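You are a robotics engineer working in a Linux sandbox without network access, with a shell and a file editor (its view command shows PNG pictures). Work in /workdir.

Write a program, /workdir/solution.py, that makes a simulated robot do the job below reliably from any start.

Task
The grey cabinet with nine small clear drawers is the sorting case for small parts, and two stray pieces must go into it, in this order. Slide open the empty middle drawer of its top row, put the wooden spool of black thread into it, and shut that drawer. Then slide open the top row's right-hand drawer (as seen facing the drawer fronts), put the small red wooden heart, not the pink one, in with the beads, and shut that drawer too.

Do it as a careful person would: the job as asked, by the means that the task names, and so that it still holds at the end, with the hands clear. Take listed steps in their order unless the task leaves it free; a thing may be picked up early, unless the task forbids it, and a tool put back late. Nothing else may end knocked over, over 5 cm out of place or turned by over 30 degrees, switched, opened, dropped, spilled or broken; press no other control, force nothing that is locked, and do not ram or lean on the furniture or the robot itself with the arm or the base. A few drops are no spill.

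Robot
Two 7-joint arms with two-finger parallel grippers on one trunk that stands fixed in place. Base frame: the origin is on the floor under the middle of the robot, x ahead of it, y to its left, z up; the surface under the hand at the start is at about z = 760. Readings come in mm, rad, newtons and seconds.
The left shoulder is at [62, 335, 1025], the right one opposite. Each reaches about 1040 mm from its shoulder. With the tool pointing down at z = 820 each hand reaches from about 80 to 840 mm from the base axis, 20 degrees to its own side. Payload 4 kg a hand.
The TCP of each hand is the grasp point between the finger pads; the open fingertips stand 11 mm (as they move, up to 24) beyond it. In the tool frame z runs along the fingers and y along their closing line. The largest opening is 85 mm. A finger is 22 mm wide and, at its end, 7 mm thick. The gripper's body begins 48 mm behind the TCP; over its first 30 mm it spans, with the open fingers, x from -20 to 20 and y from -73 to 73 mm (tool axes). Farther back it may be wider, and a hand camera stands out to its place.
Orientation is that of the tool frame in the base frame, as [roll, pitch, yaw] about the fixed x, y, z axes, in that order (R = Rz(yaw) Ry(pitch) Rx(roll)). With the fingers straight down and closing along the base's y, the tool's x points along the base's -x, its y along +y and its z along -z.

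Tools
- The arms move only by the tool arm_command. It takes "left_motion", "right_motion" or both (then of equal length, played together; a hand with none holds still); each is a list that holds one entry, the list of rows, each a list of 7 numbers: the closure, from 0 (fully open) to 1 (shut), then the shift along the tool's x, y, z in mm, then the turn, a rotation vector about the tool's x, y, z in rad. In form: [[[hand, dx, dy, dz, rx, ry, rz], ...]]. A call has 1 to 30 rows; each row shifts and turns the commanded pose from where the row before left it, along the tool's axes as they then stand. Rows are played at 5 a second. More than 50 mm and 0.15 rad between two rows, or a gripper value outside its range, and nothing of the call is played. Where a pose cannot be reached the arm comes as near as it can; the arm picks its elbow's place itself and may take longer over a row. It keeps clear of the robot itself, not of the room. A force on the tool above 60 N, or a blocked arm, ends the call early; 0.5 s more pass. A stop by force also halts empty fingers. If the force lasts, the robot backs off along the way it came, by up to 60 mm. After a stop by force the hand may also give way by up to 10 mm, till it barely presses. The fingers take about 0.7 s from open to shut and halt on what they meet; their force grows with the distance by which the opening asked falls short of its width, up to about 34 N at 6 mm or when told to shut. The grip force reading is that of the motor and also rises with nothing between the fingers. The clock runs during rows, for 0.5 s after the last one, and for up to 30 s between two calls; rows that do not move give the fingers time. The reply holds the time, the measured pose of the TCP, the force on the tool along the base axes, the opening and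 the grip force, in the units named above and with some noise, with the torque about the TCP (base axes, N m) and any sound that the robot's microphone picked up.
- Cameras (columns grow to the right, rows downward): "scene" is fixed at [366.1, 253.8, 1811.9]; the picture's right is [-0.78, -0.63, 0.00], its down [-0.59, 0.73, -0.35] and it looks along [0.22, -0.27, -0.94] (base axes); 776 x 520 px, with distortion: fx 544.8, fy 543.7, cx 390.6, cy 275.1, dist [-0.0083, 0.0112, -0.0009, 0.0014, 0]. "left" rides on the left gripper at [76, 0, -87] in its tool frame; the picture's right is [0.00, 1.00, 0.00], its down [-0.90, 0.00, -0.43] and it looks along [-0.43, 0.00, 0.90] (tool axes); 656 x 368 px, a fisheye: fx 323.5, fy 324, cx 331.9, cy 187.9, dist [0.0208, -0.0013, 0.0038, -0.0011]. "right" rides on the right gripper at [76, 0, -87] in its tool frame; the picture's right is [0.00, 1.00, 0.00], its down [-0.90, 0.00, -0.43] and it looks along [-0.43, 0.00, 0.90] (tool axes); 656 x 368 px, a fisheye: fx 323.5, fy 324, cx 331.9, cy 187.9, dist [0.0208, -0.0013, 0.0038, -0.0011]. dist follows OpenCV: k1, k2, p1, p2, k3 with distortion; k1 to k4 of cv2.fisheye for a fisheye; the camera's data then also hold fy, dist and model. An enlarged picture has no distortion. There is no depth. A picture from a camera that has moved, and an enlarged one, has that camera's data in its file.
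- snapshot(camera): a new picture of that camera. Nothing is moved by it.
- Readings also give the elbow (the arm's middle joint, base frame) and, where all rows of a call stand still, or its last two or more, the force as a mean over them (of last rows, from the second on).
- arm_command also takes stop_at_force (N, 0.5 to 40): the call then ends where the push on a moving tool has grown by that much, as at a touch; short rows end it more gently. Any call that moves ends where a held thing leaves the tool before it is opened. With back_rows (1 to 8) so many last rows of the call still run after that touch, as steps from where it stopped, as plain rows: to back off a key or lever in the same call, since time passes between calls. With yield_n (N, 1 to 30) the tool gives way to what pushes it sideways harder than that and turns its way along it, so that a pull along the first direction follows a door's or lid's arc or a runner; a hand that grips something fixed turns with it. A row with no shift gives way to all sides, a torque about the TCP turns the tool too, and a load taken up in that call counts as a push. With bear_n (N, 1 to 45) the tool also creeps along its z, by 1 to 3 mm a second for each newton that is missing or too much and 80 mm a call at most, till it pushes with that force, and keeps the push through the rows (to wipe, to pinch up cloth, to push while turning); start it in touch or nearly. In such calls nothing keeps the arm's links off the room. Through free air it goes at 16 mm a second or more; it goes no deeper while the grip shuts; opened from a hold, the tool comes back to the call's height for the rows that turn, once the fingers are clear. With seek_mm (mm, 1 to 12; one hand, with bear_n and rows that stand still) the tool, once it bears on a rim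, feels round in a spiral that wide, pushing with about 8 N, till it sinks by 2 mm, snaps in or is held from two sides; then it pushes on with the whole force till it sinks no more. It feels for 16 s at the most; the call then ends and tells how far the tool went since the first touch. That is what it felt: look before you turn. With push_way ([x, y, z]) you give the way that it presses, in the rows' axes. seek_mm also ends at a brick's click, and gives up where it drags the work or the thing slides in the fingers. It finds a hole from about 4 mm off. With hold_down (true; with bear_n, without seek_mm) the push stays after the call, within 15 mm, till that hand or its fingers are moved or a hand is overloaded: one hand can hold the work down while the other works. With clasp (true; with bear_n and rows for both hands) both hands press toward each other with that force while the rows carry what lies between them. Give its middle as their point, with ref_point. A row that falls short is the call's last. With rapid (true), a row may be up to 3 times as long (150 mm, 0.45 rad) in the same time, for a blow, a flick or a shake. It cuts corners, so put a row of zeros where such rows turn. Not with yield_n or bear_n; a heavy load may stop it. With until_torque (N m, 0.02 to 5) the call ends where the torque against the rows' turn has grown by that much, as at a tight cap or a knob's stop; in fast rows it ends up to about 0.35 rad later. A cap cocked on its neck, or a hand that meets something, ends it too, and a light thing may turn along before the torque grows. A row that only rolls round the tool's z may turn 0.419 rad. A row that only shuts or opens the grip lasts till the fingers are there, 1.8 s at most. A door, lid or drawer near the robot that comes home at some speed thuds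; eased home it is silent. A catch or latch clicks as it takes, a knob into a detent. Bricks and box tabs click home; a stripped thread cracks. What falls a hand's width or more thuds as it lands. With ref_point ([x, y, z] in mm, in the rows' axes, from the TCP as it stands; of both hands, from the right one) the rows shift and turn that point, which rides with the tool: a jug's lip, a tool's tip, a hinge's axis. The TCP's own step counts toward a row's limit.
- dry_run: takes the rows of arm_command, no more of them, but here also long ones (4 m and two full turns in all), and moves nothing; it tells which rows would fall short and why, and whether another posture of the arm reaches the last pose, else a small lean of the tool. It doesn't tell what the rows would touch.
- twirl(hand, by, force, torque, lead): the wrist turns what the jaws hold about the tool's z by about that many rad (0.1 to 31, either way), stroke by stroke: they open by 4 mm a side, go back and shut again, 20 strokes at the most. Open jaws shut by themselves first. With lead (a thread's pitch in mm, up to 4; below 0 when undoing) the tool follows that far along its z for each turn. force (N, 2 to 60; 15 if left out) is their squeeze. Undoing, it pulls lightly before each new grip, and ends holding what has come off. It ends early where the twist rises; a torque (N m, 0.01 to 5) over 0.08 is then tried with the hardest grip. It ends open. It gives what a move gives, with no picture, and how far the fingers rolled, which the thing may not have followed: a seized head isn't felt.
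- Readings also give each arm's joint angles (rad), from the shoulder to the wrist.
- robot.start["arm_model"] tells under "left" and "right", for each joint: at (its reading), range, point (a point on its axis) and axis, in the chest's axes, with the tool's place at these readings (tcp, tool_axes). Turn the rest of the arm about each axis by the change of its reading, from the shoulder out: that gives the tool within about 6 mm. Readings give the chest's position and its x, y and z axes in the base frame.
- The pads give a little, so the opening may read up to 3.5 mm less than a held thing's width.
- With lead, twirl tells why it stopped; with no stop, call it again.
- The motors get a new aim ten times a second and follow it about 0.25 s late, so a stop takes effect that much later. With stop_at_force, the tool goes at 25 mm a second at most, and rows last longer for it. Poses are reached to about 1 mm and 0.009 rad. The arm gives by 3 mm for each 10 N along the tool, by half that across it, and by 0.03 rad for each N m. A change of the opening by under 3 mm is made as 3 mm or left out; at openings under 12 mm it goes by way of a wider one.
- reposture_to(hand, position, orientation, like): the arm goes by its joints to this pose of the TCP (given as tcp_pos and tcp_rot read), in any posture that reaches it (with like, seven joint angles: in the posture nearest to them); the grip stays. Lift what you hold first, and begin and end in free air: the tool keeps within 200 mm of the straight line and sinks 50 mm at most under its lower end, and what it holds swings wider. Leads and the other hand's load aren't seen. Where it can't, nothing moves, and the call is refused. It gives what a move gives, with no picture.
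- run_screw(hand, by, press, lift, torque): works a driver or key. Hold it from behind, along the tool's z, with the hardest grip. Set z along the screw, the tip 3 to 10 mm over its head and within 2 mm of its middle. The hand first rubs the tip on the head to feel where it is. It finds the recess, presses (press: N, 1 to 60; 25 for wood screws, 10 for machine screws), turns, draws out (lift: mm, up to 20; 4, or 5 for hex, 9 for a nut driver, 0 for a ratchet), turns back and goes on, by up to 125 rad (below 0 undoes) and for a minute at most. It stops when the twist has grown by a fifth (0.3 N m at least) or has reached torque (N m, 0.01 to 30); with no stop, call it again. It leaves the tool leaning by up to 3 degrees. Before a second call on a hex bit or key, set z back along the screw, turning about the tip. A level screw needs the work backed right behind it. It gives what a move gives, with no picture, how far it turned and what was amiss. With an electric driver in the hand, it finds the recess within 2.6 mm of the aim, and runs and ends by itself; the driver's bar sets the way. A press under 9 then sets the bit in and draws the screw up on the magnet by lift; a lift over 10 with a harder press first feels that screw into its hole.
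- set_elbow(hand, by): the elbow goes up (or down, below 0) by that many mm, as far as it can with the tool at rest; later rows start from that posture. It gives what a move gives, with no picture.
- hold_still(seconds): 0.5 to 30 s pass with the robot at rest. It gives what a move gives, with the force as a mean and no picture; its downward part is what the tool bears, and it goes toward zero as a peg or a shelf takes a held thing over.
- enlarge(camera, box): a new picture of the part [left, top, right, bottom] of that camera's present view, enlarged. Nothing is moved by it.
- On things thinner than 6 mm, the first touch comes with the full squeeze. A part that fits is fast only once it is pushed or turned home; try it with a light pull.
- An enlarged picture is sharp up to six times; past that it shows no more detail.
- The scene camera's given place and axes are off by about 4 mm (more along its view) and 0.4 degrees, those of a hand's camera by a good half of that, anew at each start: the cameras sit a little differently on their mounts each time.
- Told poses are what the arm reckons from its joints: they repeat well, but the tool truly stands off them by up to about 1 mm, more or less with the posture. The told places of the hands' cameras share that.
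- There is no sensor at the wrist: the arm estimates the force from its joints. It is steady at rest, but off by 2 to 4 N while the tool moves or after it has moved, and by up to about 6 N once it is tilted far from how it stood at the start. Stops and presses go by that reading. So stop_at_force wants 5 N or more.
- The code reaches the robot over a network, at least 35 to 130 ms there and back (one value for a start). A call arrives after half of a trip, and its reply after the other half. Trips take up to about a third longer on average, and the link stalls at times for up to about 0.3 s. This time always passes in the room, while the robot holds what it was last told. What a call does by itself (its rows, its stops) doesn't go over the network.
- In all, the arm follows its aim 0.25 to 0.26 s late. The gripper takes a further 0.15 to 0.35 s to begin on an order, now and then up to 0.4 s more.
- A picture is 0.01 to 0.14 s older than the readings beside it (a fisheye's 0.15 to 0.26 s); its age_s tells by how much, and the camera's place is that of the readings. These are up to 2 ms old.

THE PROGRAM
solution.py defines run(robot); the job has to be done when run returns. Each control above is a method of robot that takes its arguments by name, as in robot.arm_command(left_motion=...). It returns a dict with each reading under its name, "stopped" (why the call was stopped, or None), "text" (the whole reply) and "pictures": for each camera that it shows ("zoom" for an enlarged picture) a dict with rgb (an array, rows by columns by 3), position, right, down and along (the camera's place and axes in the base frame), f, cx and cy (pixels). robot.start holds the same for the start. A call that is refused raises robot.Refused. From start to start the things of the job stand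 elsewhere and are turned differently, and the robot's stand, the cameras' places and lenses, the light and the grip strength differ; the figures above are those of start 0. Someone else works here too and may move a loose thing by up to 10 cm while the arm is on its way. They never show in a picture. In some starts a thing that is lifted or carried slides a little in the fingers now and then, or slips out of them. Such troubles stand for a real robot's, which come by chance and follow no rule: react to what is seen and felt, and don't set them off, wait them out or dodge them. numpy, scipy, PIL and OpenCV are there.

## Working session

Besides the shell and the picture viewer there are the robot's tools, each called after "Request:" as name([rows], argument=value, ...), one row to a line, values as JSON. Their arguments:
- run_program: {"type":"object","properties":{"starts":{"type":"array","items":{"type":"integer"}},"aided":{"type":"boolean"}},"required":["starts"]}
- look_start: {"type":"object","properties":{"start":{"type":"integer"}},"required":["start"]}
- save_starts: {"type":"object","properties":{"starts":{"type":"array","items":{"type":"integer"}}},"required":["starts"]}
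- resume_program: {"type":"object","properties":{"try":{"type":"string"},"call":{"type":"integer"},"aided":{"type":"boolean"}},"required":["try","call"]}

Start 0 reads:
clock: 0.0
left_tcp_pos: [330.9, 178.5, 1196.8]
left_tcp_rot: [3.141, 0.0, 3.141]
left_wrist_force: [0.0, 0.0, 0.0]
left_moment: [0.0, 0.0, 0.0]
left_gripper_width: 85.0
left_grasp_force: 0.0
left_joint angles: [0.447, 0.007, -0.059, 1.37, 0.0, 1.766, 2.635]
left_elbow: [63.9, 334.0, 1446.0]
right_tcp_pos: [362.5, -99.3, 1159.8]
right_tcp_rot: [-3.142, 0.0, -3.142]
right_wrist_force: [0.0, 0.0, 0.0]
right_moment: [0.0, 0.0, 0.0]
right_gripper_width: 85.0
right_grasp_force: 0.0
right_joint angles: [0.63, 0.162, -0.023, 1.316, 0.003, 1.665, 2.489]
right_elbow: [117.8, -294.0, 1440.2]
chest position: [0.1, 0.1, 1024.9]
chest axes: [[1.0, -0.0002, 0.0], [0.0002, 1.0, 0.0], [0.0, 0.0, 1.0]]
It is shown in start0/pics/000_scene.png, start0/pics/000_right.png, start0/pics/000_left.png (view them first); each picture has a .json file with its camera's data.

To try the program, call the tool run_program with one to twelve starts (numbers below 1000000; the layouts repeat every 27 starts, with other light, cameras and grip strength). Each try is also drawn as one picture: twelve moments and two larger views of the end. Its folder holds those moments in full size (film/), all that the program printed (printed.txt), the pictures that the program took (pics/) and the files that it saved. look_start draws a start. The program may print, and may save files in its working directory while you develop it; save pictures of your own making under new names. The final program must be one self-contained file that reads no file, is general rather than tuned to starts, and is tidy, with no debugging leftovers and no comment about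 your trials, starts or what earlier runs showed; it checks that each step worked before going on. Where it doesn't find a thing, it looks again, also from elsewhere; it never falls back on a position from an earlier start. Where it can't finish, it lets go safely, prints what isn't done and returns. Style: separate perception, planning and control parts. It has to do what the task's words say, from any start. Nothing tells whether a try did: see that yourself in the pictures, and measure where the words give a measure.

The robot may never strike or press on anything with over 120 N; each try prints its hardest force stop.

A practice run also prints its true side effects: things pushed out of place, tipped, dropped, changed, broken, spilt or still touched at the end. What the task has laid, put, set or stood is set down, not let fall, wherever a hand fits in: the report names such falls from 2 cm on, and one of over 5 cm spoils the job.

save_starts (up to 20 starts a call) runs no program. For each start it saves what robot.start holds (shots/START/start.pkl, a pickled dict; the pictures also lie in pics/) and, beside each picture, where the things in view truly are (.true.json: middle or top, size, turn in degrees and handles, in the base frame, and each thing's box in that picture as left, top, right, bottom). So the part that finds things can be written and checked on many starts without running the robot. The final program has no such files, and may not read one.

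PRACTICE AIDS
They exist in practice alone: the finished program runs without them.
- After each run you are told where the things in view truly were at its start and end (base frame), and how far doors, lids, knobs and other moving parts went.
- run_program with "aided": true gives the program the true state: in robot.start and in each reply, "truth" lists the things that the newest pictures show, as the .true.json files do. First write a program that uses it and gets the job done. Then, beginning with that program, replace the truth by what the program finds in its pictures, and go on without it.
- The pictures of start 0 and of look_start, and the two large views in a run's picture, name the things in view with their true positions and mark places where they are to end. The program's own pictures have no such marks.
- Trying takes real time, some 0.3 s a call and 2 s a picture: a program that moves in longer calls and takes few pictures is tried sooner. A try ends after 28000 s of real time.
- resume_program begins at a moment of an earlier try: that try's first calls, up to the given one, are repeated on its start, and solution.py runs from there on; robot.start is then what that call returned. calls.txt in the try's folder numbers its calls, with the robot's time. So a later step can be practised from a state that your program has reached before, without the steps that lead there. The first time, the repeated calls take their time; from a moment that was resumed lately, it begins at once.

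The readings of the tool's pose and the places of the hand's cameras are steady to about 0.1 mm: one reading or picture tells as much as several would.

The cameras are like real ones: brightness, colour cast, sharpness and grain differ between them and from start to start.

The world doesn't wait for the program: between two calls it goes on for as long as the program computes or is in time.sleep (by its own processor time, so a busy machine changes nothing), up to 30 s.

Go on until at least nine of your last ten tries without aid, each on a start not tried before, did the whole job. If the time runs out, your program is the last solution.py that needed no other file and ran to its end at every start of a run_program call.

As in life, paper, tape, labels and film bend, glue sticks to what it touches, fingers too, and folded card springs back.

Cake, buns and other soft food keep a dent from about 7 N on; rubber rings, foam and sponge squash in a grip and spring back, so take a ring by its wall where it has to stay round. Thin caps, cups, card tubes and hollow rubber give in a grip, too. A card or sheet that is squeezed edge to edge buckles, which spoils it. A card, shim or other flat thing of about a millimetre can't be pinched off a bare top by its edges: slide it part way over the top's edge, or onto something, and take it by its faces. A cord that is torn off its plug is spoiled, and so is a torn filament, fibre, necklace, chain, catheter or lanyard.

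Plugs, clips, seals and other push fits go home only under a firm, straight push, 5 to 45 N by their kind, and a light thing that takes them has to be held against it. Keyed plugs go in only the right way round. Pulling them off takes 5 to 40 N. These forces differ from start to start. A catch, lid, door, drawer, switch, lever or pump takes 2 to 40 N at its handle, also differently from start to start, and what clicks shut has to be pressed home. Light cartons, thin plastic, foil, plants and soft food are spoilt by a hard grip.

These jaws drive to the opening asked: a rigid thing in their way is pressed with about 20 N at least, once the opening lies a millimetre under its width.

```bash
cd /workdir; ls -laR . | head -50; cat start0/pics/*.json; nproc; free -g; python3 -c "import numpy, scipy, cv2, PIL; print(numpy.__version__, scipy.__version__, cv2.__version__, PIL.__version__)"; python3 --version
```

```text
.:
total 16
drwxr-xr-x  4 agent agent 4096 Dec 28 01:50 .
drwxr-xr-x 22 root  root  4096 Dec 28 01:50 ..
drwxr-xr-x  2 agent agent 4096 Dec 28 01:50 pics
drwxr-xr-x  3 agent agent 4096 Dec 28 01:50 start0

./pics:
total 8
drwxr-xr-x 2 agent agent 4096 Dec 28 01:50 .
drwxr-xr-x 4 agent agent 4096 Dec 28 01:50 ..

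./start0:
total 12
drwxr-xr-x 3 agent agent 4096 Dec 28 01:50 .
drwxr-xr-x 4 agent agent 4096 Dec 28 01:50 ..
drwxr-xr-x 2 agent agent 4096 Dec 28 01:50 pics

./start0/pics:
total 1276
drwxr-xr-x 2 agent agent   4096 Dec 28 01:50 .
drwxr-xr-x 3 agent agent   4096 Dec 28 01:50 ..
-rw-r--r-- 1 agent agent    272 Jan  1  1970 000_left.json
-rw-r--r-- 1 agent agent 350190 Jan  1  1970 000_left.png
-rw-r--r-- 1 agent agent    271 Jan  1  1970 000_right.json
-rw-r--r-- 1 agent agent 325036 Jan  1  1970 000_right.png
-rw-r--r-- 1 agent agent    275 Jan  1  1970 000_scene.json
-rw-r--r-- 1 agent agent 605277 Jan  1  1970 000_scene.png
{"position": [254.1, 178.7, 1284.1], "right": [-0.0004, 1.0, -0.0006], "down": [0.9029, 0.0007, 0.4299], "along": [0.4299, -0.0005, -0.9029], "f": 323.5, "cx": 331.9, "cy": 187.9, "fy": 324.0, "dist": [0.0208, -0.0013, 0.0038, -0.0011], "model": "fisheye", "age_s": 0.178}{"position": [286.9, -98.6, 1246.9], "right": [-0.0004, 1.0, -0.0016], "down": [0.9031, 0.001, 0.4294], "along": [0.4294, -0.0012, -0.9031], "f": 323.5, "cx": 331.9, "cy": 187.9, "fy": 324.0, "dist": [0.0208, -0.0013, 0.0038, -0.0011], "model": "fisheye", "age_s": 0.192}{"position": [366.1, 253.8, 1811.9], "right": [-0.7767, -0.6298, 0.0], "down": [-0.591, 0.7288, -0.3458], "along": [0.2178, -0.2686, -0.9383], "f": 544.8, "cx": 390.6, "cy": 275.1, "fy": 543.7, "dist": [-0.0083, 0.0112, -0.0009, 0.0014, 0], "model": "radial", "age_s": 0.021}2
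               total        used        free      shared  buff/cache   available
Mem:               3           0           3           0           0           3
Swap:              0           0           0
2.3.5 1.16.1 4.12.0 12.3.0
Python 3.13.15
```

View /workdir/start0/pics/000_scene.png

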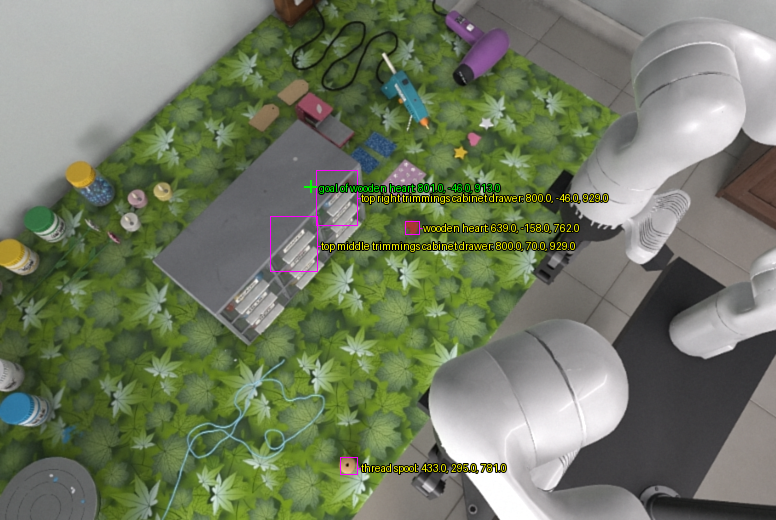

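View /workdir/start0/pics/000_right.png

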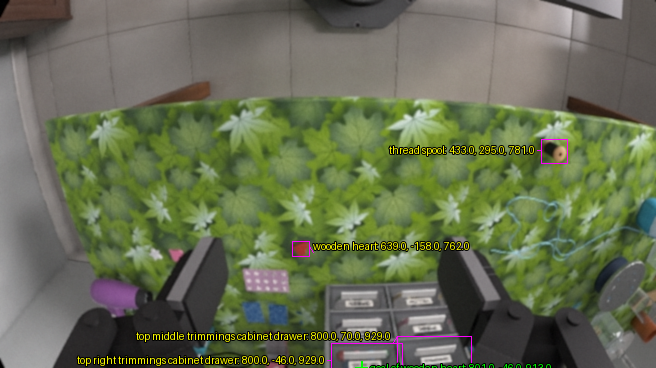

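View /workdir/start0/pics/000_left.png

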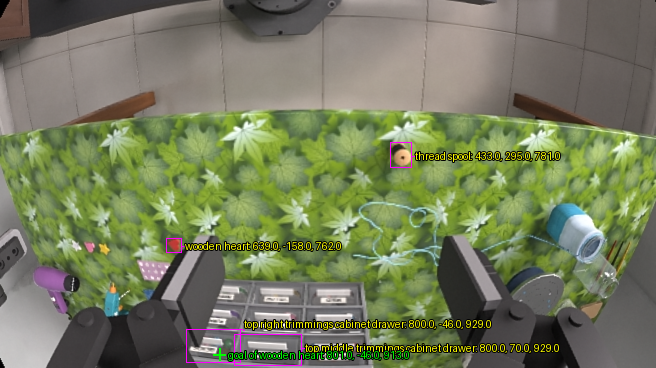

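Request:
save_starts(starts=[0,1,2,3,4,5,6,7,8,9,10,11,12,13,14,15,16,17,18,19])

```text
shots/0: start.pkl, pics/000_scene.true.json, pics/000_right.true.json, pics/000_left.true.json
shots/1: start.pkl, pics/000_scene.true.json, pics/000_right.true.json, pics/000_left.true.json
shots/2: start.pkl, pics/000_scene.true.json, pics/000_right.true.json, pics/000_left.true.json
shots/3: start.pkl, pics/000_scene.true.json, pics/000_right.true.json, pics/000_left.true.json
shots/4: start.pkl, pics/000_scene.true.json, pics/000_right.true.json, pics/000_left.true.json
shots/5: start.pkl, pics/000_scene.true.json, pics/000_right.true.json, pics/000_left.true.json
shots/6: start.pkl, pics/000_scene.true.json, pics/000_right.true.json, pics/000_left.true.json
shots/7: start.pkl, pics/000_scene.true.json, pics/000_right.true.json, pics/000_left.true.json
shots/8: start.pkl, pics/000_scene.true.json, pics/000_right.true.json, pics/000_left.true.json
shots/9: start.pkl, pics/000_scene.true.json, pics/000_right.true.json, pics/000_left.true.json
shots/10: start.pkl, pics/000_scene.true.json, pics/000_right.true.json, pics/000_left.true.json
shots/11: start.pkl, pics/000_scene.true.json, pics/000_right.true.json, pics/000_left.true.json
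shots/12: start.pkl, pics/000_scene.true.json, pics/000_right.true.json, pics/000_left.true.json
shots/13: start.pkl, pics/000_scene.true.json, pics/000_right.true.json, pics/000_left.true.json
shots/14: start.pkl, pics/000_scene.true.json, pics/000_right.true.json, pics/000_left.true.json
shots/15: start.pkl, pics/000_scene.true.json, pics/000_right.true.json, pics/000_left.true.json
shots/16: start.pkl, pics/000_scene.true.json, pics/000_right.true.json, pics/000_left.true.json
shots/17: start.pkl, pics/000_scene.true.json, pics/000_right.true.json, pics/000_left.true.json
shots/18: start.pkl, pics/000_scene.true.json, pics/000_right.true.json, pics/000_left.true.json
shots/19: start.pkl, pics/000_scene.true.json, pics/000_right.true.json, pics/000_left.true.json
```

```bash
cd /workdir; ls -R shots/0; cat shots/0/pics/000_scene.true.json; echo; cat shots/1/pics/000_scene.true.json; echo; python3 -c "
import pickle
d=pickle.load(open('shots/0/start.pkl','rb'))
for k,v in d.items():
    if k=='pictures':
        for c,p in v.items():
            print(c,{a:(b if a!='rgb' else b.shape) for a,b in p.items()})
    else: print(k,repr(v))
"
```

```text
shots/0:
pics
start.pkl

shots/0/pics:
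000_left.json
000_left.png
000_left.true.json
000_right.json
000_right.png
000_right.true.json
000_scene.json
000_scene.png
000_scene.true.json
{"time_s": 0.0, "things": [{"name": "top middle trimmings cabinet drawer", "centre": [800.0, 70.0, 929.0], "handles": [[722.0, 70.0, 944.0]], "moves": "slides", "axis": [-1.0, 0.0, 0.0], "now": 0.0, "shut_open": [0.0, 117.0], "box": [270, 216, 317, 271]}, {"name": "thread spool", "centre": [433.0, 295.0, 781.0], "size": [28.0, 28.0, 43.0], "yaw": -65.0, "tilt": 0, "foot_top_z": [760.0, 803.0], "box": [340, 457, 357, 474]}, {"name": "top right trimmings cabinet drawer", "centre": [800.0, -46.0, 929.0], "handles": [[722.0, -46.0, 944.0]], "moves": "slides", "axis": [-1.0, 0.0, 0.0], "now": 0.0, "shut_open": [0.0, 117.0], "box": [316, 170, 357, 225]}, {"name": "wooden heart", "centre": [639.0, -158.0, 762.0], "size": [32.0, 29.0, 5.0], "yaw": -17.0, "tilt": 0, "foot_top_z": [760.0, 765.0], "box": [405, 221, 419, 234]}, {"name": "top right trimmings cabinet drawer inside", "top": [801.0, -46.0, 913.0], "size": [102.0, 135.0], "yaw": -90.0}]}
{"time_s": 0.0, "things": [{"name": "top middle trimmings cabinet drawer", "centre": [800.0, 20.0, 929.0], "handles": [[722.0, 20.0, 944.0]], "moves": "slides", "axis": [-1.0, 0.0, 0.0], "now": 0.0, "shut_open": [0.0, 117.0], "box": [334, 167, 416, 193]}, {"name": "thread spool", "centre": [606.0, 225.0, 781.0], "size": [28.0, 28.0, 43.0], "yaw": -46.0, "tilt": 0, "foot_top_z": [760.0, 803.0], "box": [238, 295, 262, 316]}, {"name": "top middle trimmings cabinet drawer inside", "top": [802.0, 20.0, 913.0], "size": [102.0, 135.0], "yaw": -90.0}, {"name": "top right trimmings cabinet drawer", "centre": [800.0, -96.0, 929.0], "handles": [[722.0, -96.0, 944.0]], "moves": "slides", "axis": [-1.0, 0.0,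 0.0], "now": 0.0, "shut_open": [0.0, 117.0], "box": [420, 157, 506, 184]}, {"name": "wooden heart", "centre": [399.0, -135.0, 762.0], "size": [32.0, 29.0, 5.0], "yaw": -72.0, "tilt": 0, "foot_top_z": [760.0, 765.0], "box": [494, 405, 515, 426]}, {"name": "top right trimmings cabinet drawer inside", "top": [801.0, -96.0, 913.0], "size": [102.0, 135.0], "yaw": -90.0}, {"name": "wooden bead", "centre": [750.0, -132.0, 922.0], "size": [20.0, 19.0, 19.0], "yaw": -90.0, "tilt": 0, "foot_top_z": [913.0, 932.0], "box": [479, 159, 494, 164]}, {"name": "wooden bead", "centre": [750.0, -108.0, 922.0], "size": [20.0, 19.0, 19.0], "yaw": -90.0, "tilt": 0, "foot_top_z": [913.0, 932.0], "box": [462, 160, 476, 164]}, {"name": "wooden bead", "centre": [750.0, -84.0, 922.0], "size": [20.0, 19.0, 19.0], "yaw": -90.0, "tilt": 0, "foot_top_z": [913.0, 932.0], "box": [444, 163, 458, 166]}, {"name": "wooden bead", "centre": [750.0, -60.0, 922.0], "size": [20.0, 19.0, 19.0], "yaw": -90.0, "tilt": 0, "foot_top_z": [913.0, 932.0], "box": [427, 164, 440, 170]}, {"name": "wooden bead", "centre": [776.0, -122.0, 922.0], "size": [20.0, 19.0, 19.0], "yaw": -90.0, "tilt": 0, "foot_top_z": [913.0, 932.0]}, {"name": "wooden bead", "centre": [776.0, -70.0, 922.0], "size": [20.0, 19.0, 19.0], "yaw": -90.0, "tilt": 0, "foot_top_z": [913.0, 932.0]}]}
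stopped None
text 'clock: 0.0\nleft_tcp_pos: [330.9, 178.5, 1196.8]\nleft_tcp_rot: [3.141, 0.0, 3.141]\nleft_wrist_force: [0.0, 0.0, 0.0]\nleft_moment: [0.0, 0.0, 0.0]\nleft_gripper_width: 85.0\nleft_grasp_force: 0.0\nleft_joint angles: [0.447, 0.007, -0.059, 1.37, 0.0, 1.766, 2.635]\nleft_elbow: [63.9, 334.0, 1446.0]\nright_tcp_pos: [362.5, -99.3, 1159.8]\nright_tcp_rot: [-3.142, 0.0, -3.142]\nright_wrist_force: [0.0, 0.0, 0.0]\nright_moment: [0.0, 0.0, 0.0]\nright_gripper_width: 85.0\nright_grasp_force: 0.0\nright_joint angles: [0.63, 0.162, -0.023, 1.316, 0.003, 1.665, 2.489]\nright_elbow: [117.8, -294.0, 1440.2]\nchest position: [0.1, 0.1, 1024.9]\nchest axes: [[1.0, -0.0002, 0.0], [0.0002, 1.0, 0.0], [0.0, 0.0, 1.0]]'
clock 0.0
left_tcp_pos [330.9, 178.5, 1196.8]
left_tcp_rot [3.141, 0.0, 3.141]
left_wrist_force [0.0, 0.0, 0.0]
left_moment [0.0, 0.0, 0.0]
left_gripper_width 85.0
left_grasp_force 0.0
left_joint angles [0.447, 0.007, -0.059, 1.37, 0.0, 1.766, 2.635]
left_elbow [63.9, 334.0, 1446.0]
right_tcp_pos [362.5, -99.3, 1159.8]
right_tcp_rot [-3.142, 0.0, -3.142]
right_wrist_force [0.0, 0.0, 0.0]
right_moment [0.0, 0.0, 0.0]
right_gripper_width 85.0
right_grasp_force 0.0
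right_joint angles [0.63, 0.162, -0.023, 1.316, 0.003, 1.665, 2.489]
right_elbow [117.8, -294.0, 1440.2]
chest position [0.1, 0.1, 1024.9]
chest axes [[1.0, -0.0002, 0.0], [0.0002, 1.0, 0.0], [0.0, 0.0, 1.0]]
scene {'position': array([ 366.1,  253.8, 1811.9]), 'right': array([-0.7767, -0.6298,  0.    ]), 'down': array([-0.591 ,  0.7288, -0.3458]), 'along': array([ 0.2178, -0.2686, -0.9383]), 'f': 544.8, 'cx': 390.6, 'cy': 275.1, 'fy': 543.7, 'dist': array([-0.0083,  0.0112, -0.0009,  0.0014,  0.    ]), 'model': 'radial', 'age_s': 0.021, 'rgb': (520, 776, 3)}
right {'position': array([ 286.9,  -98.6, 1246.9]), 'right': array([-4.0e-04,  1.0e+00, -1.6e-03]), 'down': array([0.9031, 0.001 , 0.4294]), 'along': array([ 0.4294, -0.0012, -0.9031]), 'f': 323.5, 'cx': 331.9, 'cy': 187.9, 'fy': 324.0, 'dist': array([ 0.0208, -0.0013,  0.0038, -0.0011]), 'model': 'fisheye', 'age_s': 0.192, 'rgb': (368, 656, 3)}
left {'position': array([ 254.1,  178.7, 1284.1]), 'right': array([-4.e-04,  1.e+00, -6.e-04]), 'down': array([9.029e-01, 7.000e-04, 4.299e-01]), 'along': array([ 4.299e-01, -5.000e-04, -9.029e-01]), 'f': 323.5, 'cx': 331.9, 'cy': 187.9, 'fy': 324.0, 'dist': array([ 0.0208, -0.0013,  0.0038, -0.0011]), 'model': 'fisheye', 'age_s': 0.178, 'rgb': (368, 656, 3)}
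arm_model {'left': {'at': [0.44646, 0.00646, -0.05917, 1.36921, 0.00035, 1.76592, 2.63597], 'range': [[-3.05433, 3.05433], [-2.19911, 2.19911], [-3.05433, 3.05433], [0.03491, 2.53073], [-3.05433, 3.05433], [-2.04204, 2.04204], [-3.05433, 3.05433]], 'point': [[60.0, 330.0, -128.4], [62.3, 334.8, 0.0], [66.3, 340.0, 210.4], [64.4, 333.9, 420.8], [240.2, 229.3, 461.2], [331.1, 178.8, 481.7], [331.0, 178.6, 314.2]], 'axis': [[0.0, 0.0, -1.0], [0.4318, 0.902, 0.0], [0.0058, -0.0028, 1.0], [0.4843, 0.8749, -0.0004], [0.8584, -0.475, 0.1939], [0.4842, 0.875, 0.0], [0.0, 0.0, -1.0]], 'slides': [False, False, False, False, False, False, False], 'tcp': [331.0, 178.6, 172.2], 'tool_axes': [[-1.0, -0.0001, 0.0], [-0.0001, 1.0, 0.0], [0.0, 0.0, -1.0]]}, 'right': {'at': [0.62989, 0.16232, -0.02339, 1.31528, 0.00419, 1.66504, 2.48901], 'range': [[-3.05433, 3.05433], [-2.19911, 2.19911], [-3.05433, 3.05433], [0.03491, 2.53073], [-3.05433, 3.05433], [-2.04204, 2.04204], [-3.05433, 3.05433]], 'point': [[60.0, -330.0, -128.4], [63.2, -334.3, 0.0], [94.4, -319.5, 207.6], [118.0, -294.4, 415.3], [279.0, -163.3, 434.7], [362.7, -99.1, 444.6], [362.5, -99.1, 277.1]], 'axis': [[0.0, 0.0, 1.0], [-0.5891, 0.8081, 0.0], [-0.1305, -0.0952, -0.9869], [-0.6076, 0.7942, 0.0038], [-0.791, -0.6047, -0.0932], [-0.6073, 0.7945, -0.0004], [0.0005, 0.0009, 1.0]], 'slides': [False, False, False, False, False, False, False], 'tcp': [362.4, -99.2, 135.1], 'tool_axes': [[-1.0, -0.0001, 0.0005], [-0.0001, 1.0, -0.0009], [-0.0005, -0.0009, -1.0]]}}
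```

Request:
save_starts(starts=[20,21,22,23,24,25,26,27,28,29,30,31,32,33,34,35,36,37,38,39])

```text
shots/20: start.pkl, pics/000_scene.true.json, pics/000_right.true.json, pics/000_left.true.json
shots/21: start.pkl, pics/000_scene.true.json, pics/000_right.true.json, pics/000_left.true.json
shots/22: start.pkl, pics/000_scene.true.json, pics/000_right.true.json, pics/000_left.true.json
shots/23: start.pkl, pics/000_scene.true.json, pics/000_right.true.json, pics/000_left.true.json
shots/24: start.pkl, pics/000_scene.true.json, pics/000_right.true.json, pics/000_left.true.json
shots/25: start.pkl, pics/000_scene.true.json, pics/000_right.true.json, pics/000_left.true.json
shots/26: start.pkl, pics/000_scene.true.json, pics/000_right.true.json, pics/000_left.true.json
shots/27: start.pkl, pics/000_scene.true.json, pics/000_right.true.json, pics/000_left.true.json
shots/28: start.pkl, pics/000_scene.true.json, pics/000_right.true.json, pics/000_left.true.json
shots/29: start.pkl, pics/000_scene.true.json, pics/000_right.true.json, pics/000_left.true.json
shots/30: start.pkl, pics/000_scene.true.json, pics/000_right.true.json, pics/000_left.true.json
shots/31: start.pkl, pics/000_scene.true.json, pics/000_right.true.json, pics/000_left.true.json
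shots/32: start.pkl, pics/000_scene.true.json, pics/000_right.true.json, pics/000_left.true.json
shots/33: start.pkl, pics/000_scene.true.json, pics/000_right.true.json, pics/000_left.true.json
shots/34: start.pkl, pics/000_scene.true.json, pics/000_right.true.json, pics/000_left.true.json
shots/35: start.pkl, pics/000_scene.true.json, pics/000_right.true.json, pics/000_left.true.json
shots/36: start.pkl, pics/000_scene.true.json, pics/000_right.true.json, pics/000_left.true.json
shots/37: start.pkl, pics/000_scene.true.json, pics/000_right.true.json, pics/000_left.true.json
shots/38: start.pkl, pics/000_scene.true.json, pics/000_right.true.json, pics/000_left.true.json
shots/39: start.pkl, pics/000_scene.true.json, pics/000_right.true.json, pics/000_left.true.json
```

```bash
cd /workdir; mkdir -p dev view; cat > dev/summ.py <<'E'
import pickle, json, glob, sys
import numpy as np
for s in sorted(int(p.split('/')[-1]) for p in glob.glob('shots/*')):
    d=pickle.load(open(f'shots/{s}/start.pkl','rb'))
    T={}
    for c in ('scene','left','right'):
        for t in json.load(open(f'shots/{s}/pics/000_{c}.true.json'))['things']:
            T.setdefault(t['name'],t)
    m=T.get('top middle trimmings cabinet drawer',{}); r=T.get('top right trimmings cabinet drawer',{})
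    sp=T.get('thread spool',{}); h=T.get('wooden heart',{})
    print(s,'M',m.get('handles'),m.get('axis'),m.get('shut_open'),'R',r.get('handles'),'sp',sp.get('centre'),sp.get('size'),sp.get('tilt'),'h',h.get('centre'),h.get('size'),h.get('yaw'),'cam',d['pictures']['scene']['position'], d['pictures']['scene']['rgb'].shape, d['chest position'], [k for k in T if 'drawer' not in k and k not in('thread spool','wooden heart','wooden bead')])
E
python3 dev/summ.py
```

```text
0 M [[722.0, 70.0, 944.0]] [-1.0, 0.0, 0.0] [0.0, 117.0] R [[722.0, -46.0, 944.0]] sp [433.0, 295.0, 781.0] [28.0, 28.0, 43.0] 0 h [639.0, -158.0, 762.0] [32.0, 29.0, 5.0] -17.0 cam [ 366.1  253.8 1811.9] (520, 776, 3) [0.1, 0.1, 1024.9] []
1 M [[722.0, 20.0, 944.0]] [-1.0, 0.0, 0.0] [0.0, 117.0] R [[722.0, -96.0, 944.0]] sp [606.0, 225.0, 781.0] [28.0, 28.0, 43.0] 0 h [399.0, -135.0, 762.0] [32.0, 29.0, 5.0] -72.0 cam [ 442.3   37.7 1853.9] (520, 776, 3) [-0.1, 0.1, 1024.7] []
2 M [[772.0, 20.0, 944.0]] [-1.0, 0.0, 0.0] [0.0, 117.0] R [[772.0, -96.0, 944.0]] sp [448.0, -52.0, 781.0] [28.0, 28.0, 43.0] 0 h [551.0, -195.0, 762.0] [32.0, 29.0, 5.0] -94.0 cam [ 437.9   -2.5 1822.2] (520, 776, 3) [0.0, 0.1, 1024.8] []
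3 M [[772.0, -30.0, 944.0]] [-1.0, 0.0, 0.0] [0.0, 117.0] R [[772.0, -146.0, 944.0]] sp [450.0, 175.0, 781.0] [28.0, 28.0, 43.0] 0 h [654.0, -284.0, 762.0] [32.0, 29.0, 5.0] -97.0 cam [ 427.5   61.7 1848.1] (520, 776, 3) [-0.0, -0.0, 1024.8] []
4 M [[772.0, 20.0, 944.0]] [-1.0, 0.0, 0.0] [0.0, 117.0] R [[772.0, -96.0, 944.0]] sp [548.0, 313.0, 781.0] [28.0, 28.0, 43.0] 0 h [586.0, -127.0, 762.0] [32.0, 29.0, 5.0] -34.0 cam [ 528.5  153.6 1850.6] (520, 776, 3) [-0.2, 0.0, 1024.9] []
5 M [[772.0, 20.0, 944.0]] [-1.0, 0.0, 0.0] [0.0, 117.0] R [[772.0, -96.0, 944.0]] sp [497.0, 296.0, 781.0] [28.0, 28.0, 43.0] 0 h [496.0, -245.0, 762.0] [32.0, 29.0, 5.0] -93.0 cam [ 591.4  354.  1827.6] (520, 776, 3) [0.1, 0.0, 1024.6] []
6 M [[722.0, -30.0, 944.0]] [-1.0, 0.0, 0.0] [0.0, 117.0] R [[722.0, -146.0, 944.0]] sp [587.0, 86.0, 781.0] [28.0, 28.0, 43.0] 0 h [559.0, -338.0, 762.0] [32.0, 29.0, 5.0] -160.0 cam [ 321.8  -33.7 1789.4] (520, 776, 3) [-0.0, -0.1, 1024.8] []
7 M [[772.0, -30.0, 944.0]] [-1.0, 0.0, 0.0] [0.0, 117.0] R [[772.0, -146.0, 944.0]] sp [499.0, 73.0, 781.0] [28.0, 28.0, 43.0] 0 h [610.0, -179.0, 762.0] [32.0, 29.0, 5.0] 75.0 cam [ 339.   -80.8 1774.7] (520, 776, 3) [-0.0, -0.1, 1024.8] []
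8 M [[772.0, -30.0, 944.0]] [-1.0, 0.0, 0.0] [0.0, 117.0] R [[772.0, -146.0, 944.0]] sp [591.0, -118.0, 781.0] [28.0, 28.0, 43.0] 0 h [587.0, -313.0, 762.0] [32.0, 29.0, 5.0] 61.0 cam [ 632.1 -242.  1848.9] (520, 776, 3) [0.0, 0.0, 1024.7] []
9 M [[772.0, 20.0, 944.0]] [-1.0, 0.0, 0.0] [0.0, 117.0] R [[772.0, -96.0, 944.0]] sp [579.0, 133.0, 781.0] [28.0, 28.0, 43.0] 0 h [480.0, -232.0, 762.0] [32.0, 29.0, 5.0] 88.0 cam [ 662.3 -239.8 1821.2] (520, 776, 3) [0.1, -0.0, 1024.9] []
10 M [[722.0, 20.0, 944.0]] [-1.0, 0.0, 0.0] [0.0, 117.0] R [[722.0, -96.0, 944.0]] sp [462.0, 104.0, 781.0] [28.0, 28.0, 43.0] 0 h [573.0, -248.0, 762.0] [32.0, 29.0, 5.0] 7.0 cam [ 385.6  -78.3 1796.1] (520, 776, 3) [0.0, -0.0, 1024.9] []
11 M [[722.0, 20.0, 944.0]] [-1.0, 0.0, 0.0] [0.0, 117.0] R [[722.0, -96.0, 944.0]] sp [398.0, -14.0, 781.0] [28.0, 28.0, 43.0] 0 h [463.0, -194.0, 762.0] [32.0, 29.0, 5.0] -70.0 cam [ 303.1   68.9 1772.2] (520, 776, 3) [0.1, 0.0, 1024.7] []
12 M [[822.0, -30.0, 944.0]] [-1.0, 0.0, 0.0] [0.0, 117.0] R [[822.0, -146.0, 944.0]] sp [676.0, 249.0, 781.0] [28.0, 28.0, 43.0] 0 h [638.0, -342.0, 762.0] [32.0, 29.0, 5.0] -114.0 cam [ 637.9 -348.7 1838.2] (520, 776, 3) [-0.1, -0.1, 1024.9] []
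13 M [[722.0, 20.0, 944.0]] [-1.0, 0.0, 0.0] [0.0, 117.0] R [[722.0, -96.0, 944.0]] sp [400.0, 355.0, 781.0] [28.0, 28.0, 43.0] 0 h [586.0, -268.0, 762.0] [32.0, 29.0, 5.0] 118.0 cam [ 507.  -292.2 1876.1] (520, 776, 3) [0.0, 0.1, 1024.7] []
14 M [[772.0, 70.0, 944.0]] [-1.0, 0.0, 0.0] [0.0, 117.0] R [[772.0, -46.0, 944.0]] sp [587.0, -2.0, 781.0] [28.0, 28.0, 43.0] 0 h [534.0, -114.0, 762.0] [32.0, 29.0, 5.0] 136.0 cam [ 630.  -285.5 1774.6] (520, 776, 3) [-0.1, 0.1, 1024.9] []
15 M [[772.0, 20.0, 944.0]] [-1.0, 0.0, 0.0] [0.0, 117.0] R [[772.0, -96.0, 944.0]] sp [653.0, -50.0, 781.0] [28.0, 28.0, 43.0] 0 h [692.0, -268.0, 762.0] [32.0, 29.0, 5.0] 121.0 cam [ 588.2 -135.  1846.5] (520, 776, 3) [0.0, 0.0, 1024.8] []
16 M [[772.0, 20.0, 944.0]] [-1.0, 0.0, 0.0] [0.0, 117.0] R [[772.0, -96.0, 944.0]] sp [624.0, 271.0, 781.0] [28.0, 28.0, 43.0] 0 h [676.0, -210.0, 762.0] [32.0, 29.0, 5.0] -36.0 cam [ 590.2   89.5 1854.1] (520, 776, 3) [0.1, 0.1, 1024.7] []
17 M [[772.0, 20.0, 944.0]] [-1.0, 0.0, 0.0] [0.0, 117.0] R [[772.0, -96.0, 944.0]] sp [532.0, 223.0, 781.0] [28.0, 28.0, 43.0] 0 h [644.0, -158.0, 762.0] [32.0, 29.0, 5.0] -122.0 cam [ 333.7  -44.2 1834.8] (520, 776, 3) [0.0, -0.1, 1024.9] []
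18 M [[772.0, -30.0, 944.0]] [-1.0, 0.0, 0.0] [0.0, 117.0] R [[772.0, -146.0, 944.0]] sp [461.0, 283.0, 781.0] [28.0, 28.0, 43.0] 0 h [489.0, -173.0, 762.0] [32.0, 29.0, 5.0] -146.0 cam [ 634.4  182.1 1865.1] (520, 776, 3) [-0.2, -0.1, 1024.8] []
19 M [[722.0, 70.0, 944.0]] [-1.0, 0.0, 0.0] [0.0, 117.0] R [[722.0, -46.0, 944.0]] sp [568.0, 65.0, 781.0] [28.0, 28.0, 43.0] 0 h [614.0, -272.0, 762.0] [32.0, 29.0, 5.0] -67.0 cam [ 611.8   63.9 1854.7] (520, 776, 3) [-0.1, -0.1, 1024.8] []
20 M [[772.0, -30.0, 944.0]] [-1.0, 0.0, 0.0] [0.0, 117.0] R [[772.0, -146.0, 944.0]] sp [645.0, 303.0, 781.0] [28.0, 28.0, 43.0] 0 h [595.0, -181.0, 762.0] [32.0, 29.0, 5.0] -132.0 cam [ 567.5  -39.1 1864.4] (520, 776, 3) [0.1, -0.1, 1024.9] []
21 M [[772.0, 20.0, 944.0]] [-1.0, 0.0, 0.0] [0.0, 117.0] R [[772.0, -96.0, 944.0]] sp [628.0, 55.0, 781.0] [28.0, 28.0, 43.0] 0 h [684.0, -235.0, 762.0] [32.0, 29.0, 5.0] 49.0 cam [ 625.2   27.3 1832.6] (520, 776, 3) [0.1, -0.1, 1024.9] []
22 M [[722.0, 20.0, 944.0]] [-1.0, 0.0, 0.0] [0.0, 117.0] R [[722.0, -96.0, 944.0]] sp [570.0, -22.0, 781.0] [28.0, 28.0, 43.0] 0 h [617.0, -294.0, 762.0] [32.0, 29.0, 5.0] -66.0 cam [ 542.7 -223.  1806.7] (520, 776, 3) [0.1, 0.1, 1024.8] []
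23 M [[772.0, 20.0, 944.0]] [-1.0, 0.0, 0.0] [0.0, 117.0] R [[772.0, -96.0, 944.0]] sp [626.0, 56.0, 781.0] [28.0, 28.0, 43.0] 0 h [620.0, -197.0, 762.0] [32.0, 29.0, 5.0] 115.0 cam [ 414.9   37.9 1838.8] (520, 776, 3) [-0.0, -0.0, 1024.8] []
24 M [[772.0, 20.0, 944.0]] [-1.0, 0.0, 0.0] [0.0, 117.0] R [[772.0, -96.0, 944.0]] sp [522.0, 138.0, 781.0] [28.0, 28.0, 43.0] 0 h [658.0, -202.0, 762.0] [32.0, 29.0, 5.0] 4.0 cam [ 432.3 -207.1 1776.9] (520, 776, 3) [0.0, -0.1, 1024.8] []
25 M [[822.0, 20.0, 944.0]] [-1.0, 0.0, 0.0] [0.0, 117.0] R [[822.0, -96.0, 944.0]] sp [576.0, 40.0, 781.0] [28.0, 28.0, 43.0] 0 h [687.0, -242.0, 762.0] [32.0, 29.0, 5.0] -143.0 cam [ 357.3 -145.3 1797.2] (520, 776, 3) [0.0, -0.0, 1024.9] []
26 M [[772.0, 70.0, 944.0]] [-1.0, 0.0, 0.0] [0.0, 117.0] R [[772.0, -46.0, 944.0]] sp [471.0, 138.0, 781.0] [28.0, 28.0, 43.0] 0 h [439.0, -77.0, 762.0] [32.0, 29.0, 5.0] -106.0 cam [ 386.7  -48.1 1795.6] (520, 776, 3) [-0.0, 0.0, 1024.8] []
27 M [[722.0, 70.0, 944.0]] [-1.0, 0.0, 0.0] [0.0, 117.0] R [[722.0, -46.0, 944.0]] sp [433.0, 295.0, 781.0] [28.0, 28.0, 43.0] 0 h [639.0, -158.0, 762.0] [32.0, 29.0, 5.0] -17.0 cam [ 580.3  261.7 1848.7] (520, 776, 3) [0.1, -0.0, 1024.9] []
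28 M [[722.0, 20.0, 944.0]] [-1.0, 0.0, 0.0] [0.0, 117.0] R [[722.0, -96.0, 944.0]] sp [606.0, 225.0, 781.0] [28.0, 28.0, 43.0] 0 h [399.0, -135.0, 762.0] [32.0, 29.0, 5.0] -72.0 cam [ 527.9  294.5 1834.3] (520, 776, 3) [0.2, -0.1, 1024.8] []
29 M [[772.0, 20.0, 944.0]] [-1.0, 0.0, 0.0] [0.0, 117.0] R [[772.0, -96.0, 944.0]] sp [448.0, -52.0, 781.0] [28.0, 28.0, 43.0] 0 h [551.0, -195.0, 762.0] [32.0, 29.0, 5.0] -94.0 cam [ 678.1  -69.7 1863. ] (520, 776, 3) [0.1, -0.1, 1024.9] []
30 M [[772.0, -30.0, 944.0]] [-1.0, 0.0, 0.0] [0.0, 117.0] R [[772.0, -146.0, 944.0]] sp [450.0, 175.0, 781.0] [28.0, 28.0, 43.0] 0 h [654.0, -284.0, 762.0] [32.0, 29.0, 5.0] -97.0 cam [ 487.9 -121.3 1867.9] (520, 776, 3) [0.0, 0.1, 1024.9] []
31 M [[772.0, 20.0, 944.0]] [-1.0, 0.0, 0.0] [0.0, 117.0] R [[772.0, -96.0, 944.0]] sp [548.0, 313.0, 781.0] [28.0, 28.0, 43.0] 0 h [586.0, -127.0, 762.0] [32.0, 29.0, 5.0] -34.0 cam [ 6.322e+02 -8.000e-01  1.869e+03] (520, 776, 3) [0.0, 0.1, 1025.0] []
32 M [[772.0, 20.0, 944.0]] [-1.0, 0.0, 0.0] [0.0, 117.0] R [[772.0, -96.0, 944.0]] sp [497.0, 296.0, 781.0] [28.0, 28.0, 43.0] 0 h [496.0, -245.0, 762.0] [32.0, 29.0, 5.0] -93.0 cam [ 707.8  185.7 1873.4] (520, 776, 3) [-0.0, -0.2, 1024.7] []
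33 M [[722.0, -30.0, 944.0]] [-1.0, 0.0, 0.0] [0.0, 117.0] R [[722.0, -146.0, 944.0]] sp [587.0, 86.0, 781.0] [28.0, 28.0, 43.0] 0 h [559.0, -339.0, 762.0] [32.0, 29.0, 5.0] -160.0 cam [ 472.9   76.3 1822.4] (520, 776, 3) [0.1, -0.1, 1024.9] []
34 M [[772.0, -30.0, 944.0]] [-1.0, 0.0, 0.0] [0.0, 117.0] R [[772.0, -146.0, 944.0]] sp [499.0, 73.0, 781.0] [28.0, 28.0, 43.0] 0 h [611.0, -179.0, 762.0] [32.0, 29.0, 5.0] 75.0 cam [ 464.3   82.3 1812.9] (520, 776, 3) [-0.2, 0.1, 1024.9] []
35 M [[772.0, -30.0, 944.0]] [-1.0, 0.0, 0.0] [0.0, 117.0] R [[772.0, -146.0, 944.0]] sp [591.0, -118.0, 781.0] [28.0, 28.0, 43.0] 0 h [587.0, -313.0, 762.0] [32.0, 29.0, 5.0] 61.0 cam [ 519.3 -237.4 1810.5] (520, 776, 3) [-0.0, 0.0, 1024.7] []
36 M [[772.0, 20.0, 944.0]] [-1.0, 0.0, 0.0] [0.0, 117.0] R [[772.0, -96.0, 944.0]] sp [579.0, 133.0, 781.0] [28.0, 28.0, 43.0] 0 h [480.0, -232.0, 762.0] [32.0, 29.0, 5.0] 88.0 cam [ 468.4   71.4 1822.4] (520, 776, 3) [-0.0, 0.1, 1024.7] []
37 M [[722.0, 20.0, 944.0]] [-1.0, 0.0, 0.0] [0.0, 117.0] R [[722.0, -96.0, 944.0]] sp [462.0, 104.0, 781.0] [28.0, 28.0, 43.0] 0 h [573.0, -248.0, 762.0] [32.0, 29.0, 5.0] 7.0 cam [ 637.4  149.1 1801.7] (520, 776, 3) [0.1, -0.1, 1024.8] []
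38 M [[722.0, 20.0, 944.0]] [-1.0, 0.0, 0.0] [0.0, 117.0] R [[722.0, -96.0, 944.0]] sp [398.0, -14.0, 781.0] [28.0, 28.0, 43.0] 0 h [463.0, -194.0, 762.0] [32.0, 29.0, 5.0] -70.0 cam [ 485.9 -296.5 1778.6] (520, 776, 3) [0.0, -0.0, 1024.9] []
39 M [[822.0, -30.0, 944.0]] [-1.0, 0.0, 0.0] [0.0, 117.0] R [[822.0, -146.0, 944.0]] sp [676.0, 249.0, 781.0] [28.0, 28.0, 43.0] 0 h [639.0, -342.0, 762.0] [32.0, 29.0, 5.0] -114.0 cam [ 384.2  -55.7 1852.7] (520, 776, 3) [0.1, -0.0, 1025.0] []
```

```bash
cd /workdir; cat > dev/mont.py <<'E'
import pickle, sys, cv2, numpy as np
def mont(ims, cols, out, scale=1.0, labels=None):
    h=max(i.shape[0] for i in ims); w=max(i.shape[1] for i in ims)
    rows=(len(ims)+cols-1)//cols
    M=np.zeros((rows*h,cols*w,3),np.uint8)
    for k,i in enumerate(ims):
        i=np.ascontiguousarray(i).copy()
        if labels: cv2.putText(i,str(labels[k]),(5,22),0,0.7,(255,255,0),2)
        M[k//cols*h:k//cols*h+i.shape[0],k%cols*w:k%cols*w+i.shape[1]]=i
    if scale!=1: M=cv2.resize(M,None,fx=scale,fy=scale,interpolation=cv2.INTER_AREA if scale<1 else cv2.INTER_CUBIC)
    cv2.imwrite(out,M[:,:,::-1])
if __name__=='__main__':
    cam=sys.argv[1]; out=sys.argv[2]; cols=int(sys.argv[3]); sc=float(sys.argv[4]); ss=list(map(int,sys.argv[5:]))
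    mont([pickle.load(open(f'shots/{s}/start.pkl','rb'))['pictures'][cam]['rgb'] for s in ss],cols,out,sc,ss)
E
python3 dev/mont.py scene view/m1.png 3 0.85 1 2 3 4 5 6 7 8 9; python3 dev/mont.py scene view/m2.png 3 0.85 10 11 12 13 14 15 16 17 18;  python3 dev/mont.py scene view/m3.png 3 0.85 19 20 21 22 23 24 25 26 27
```

```text
(no output)
```

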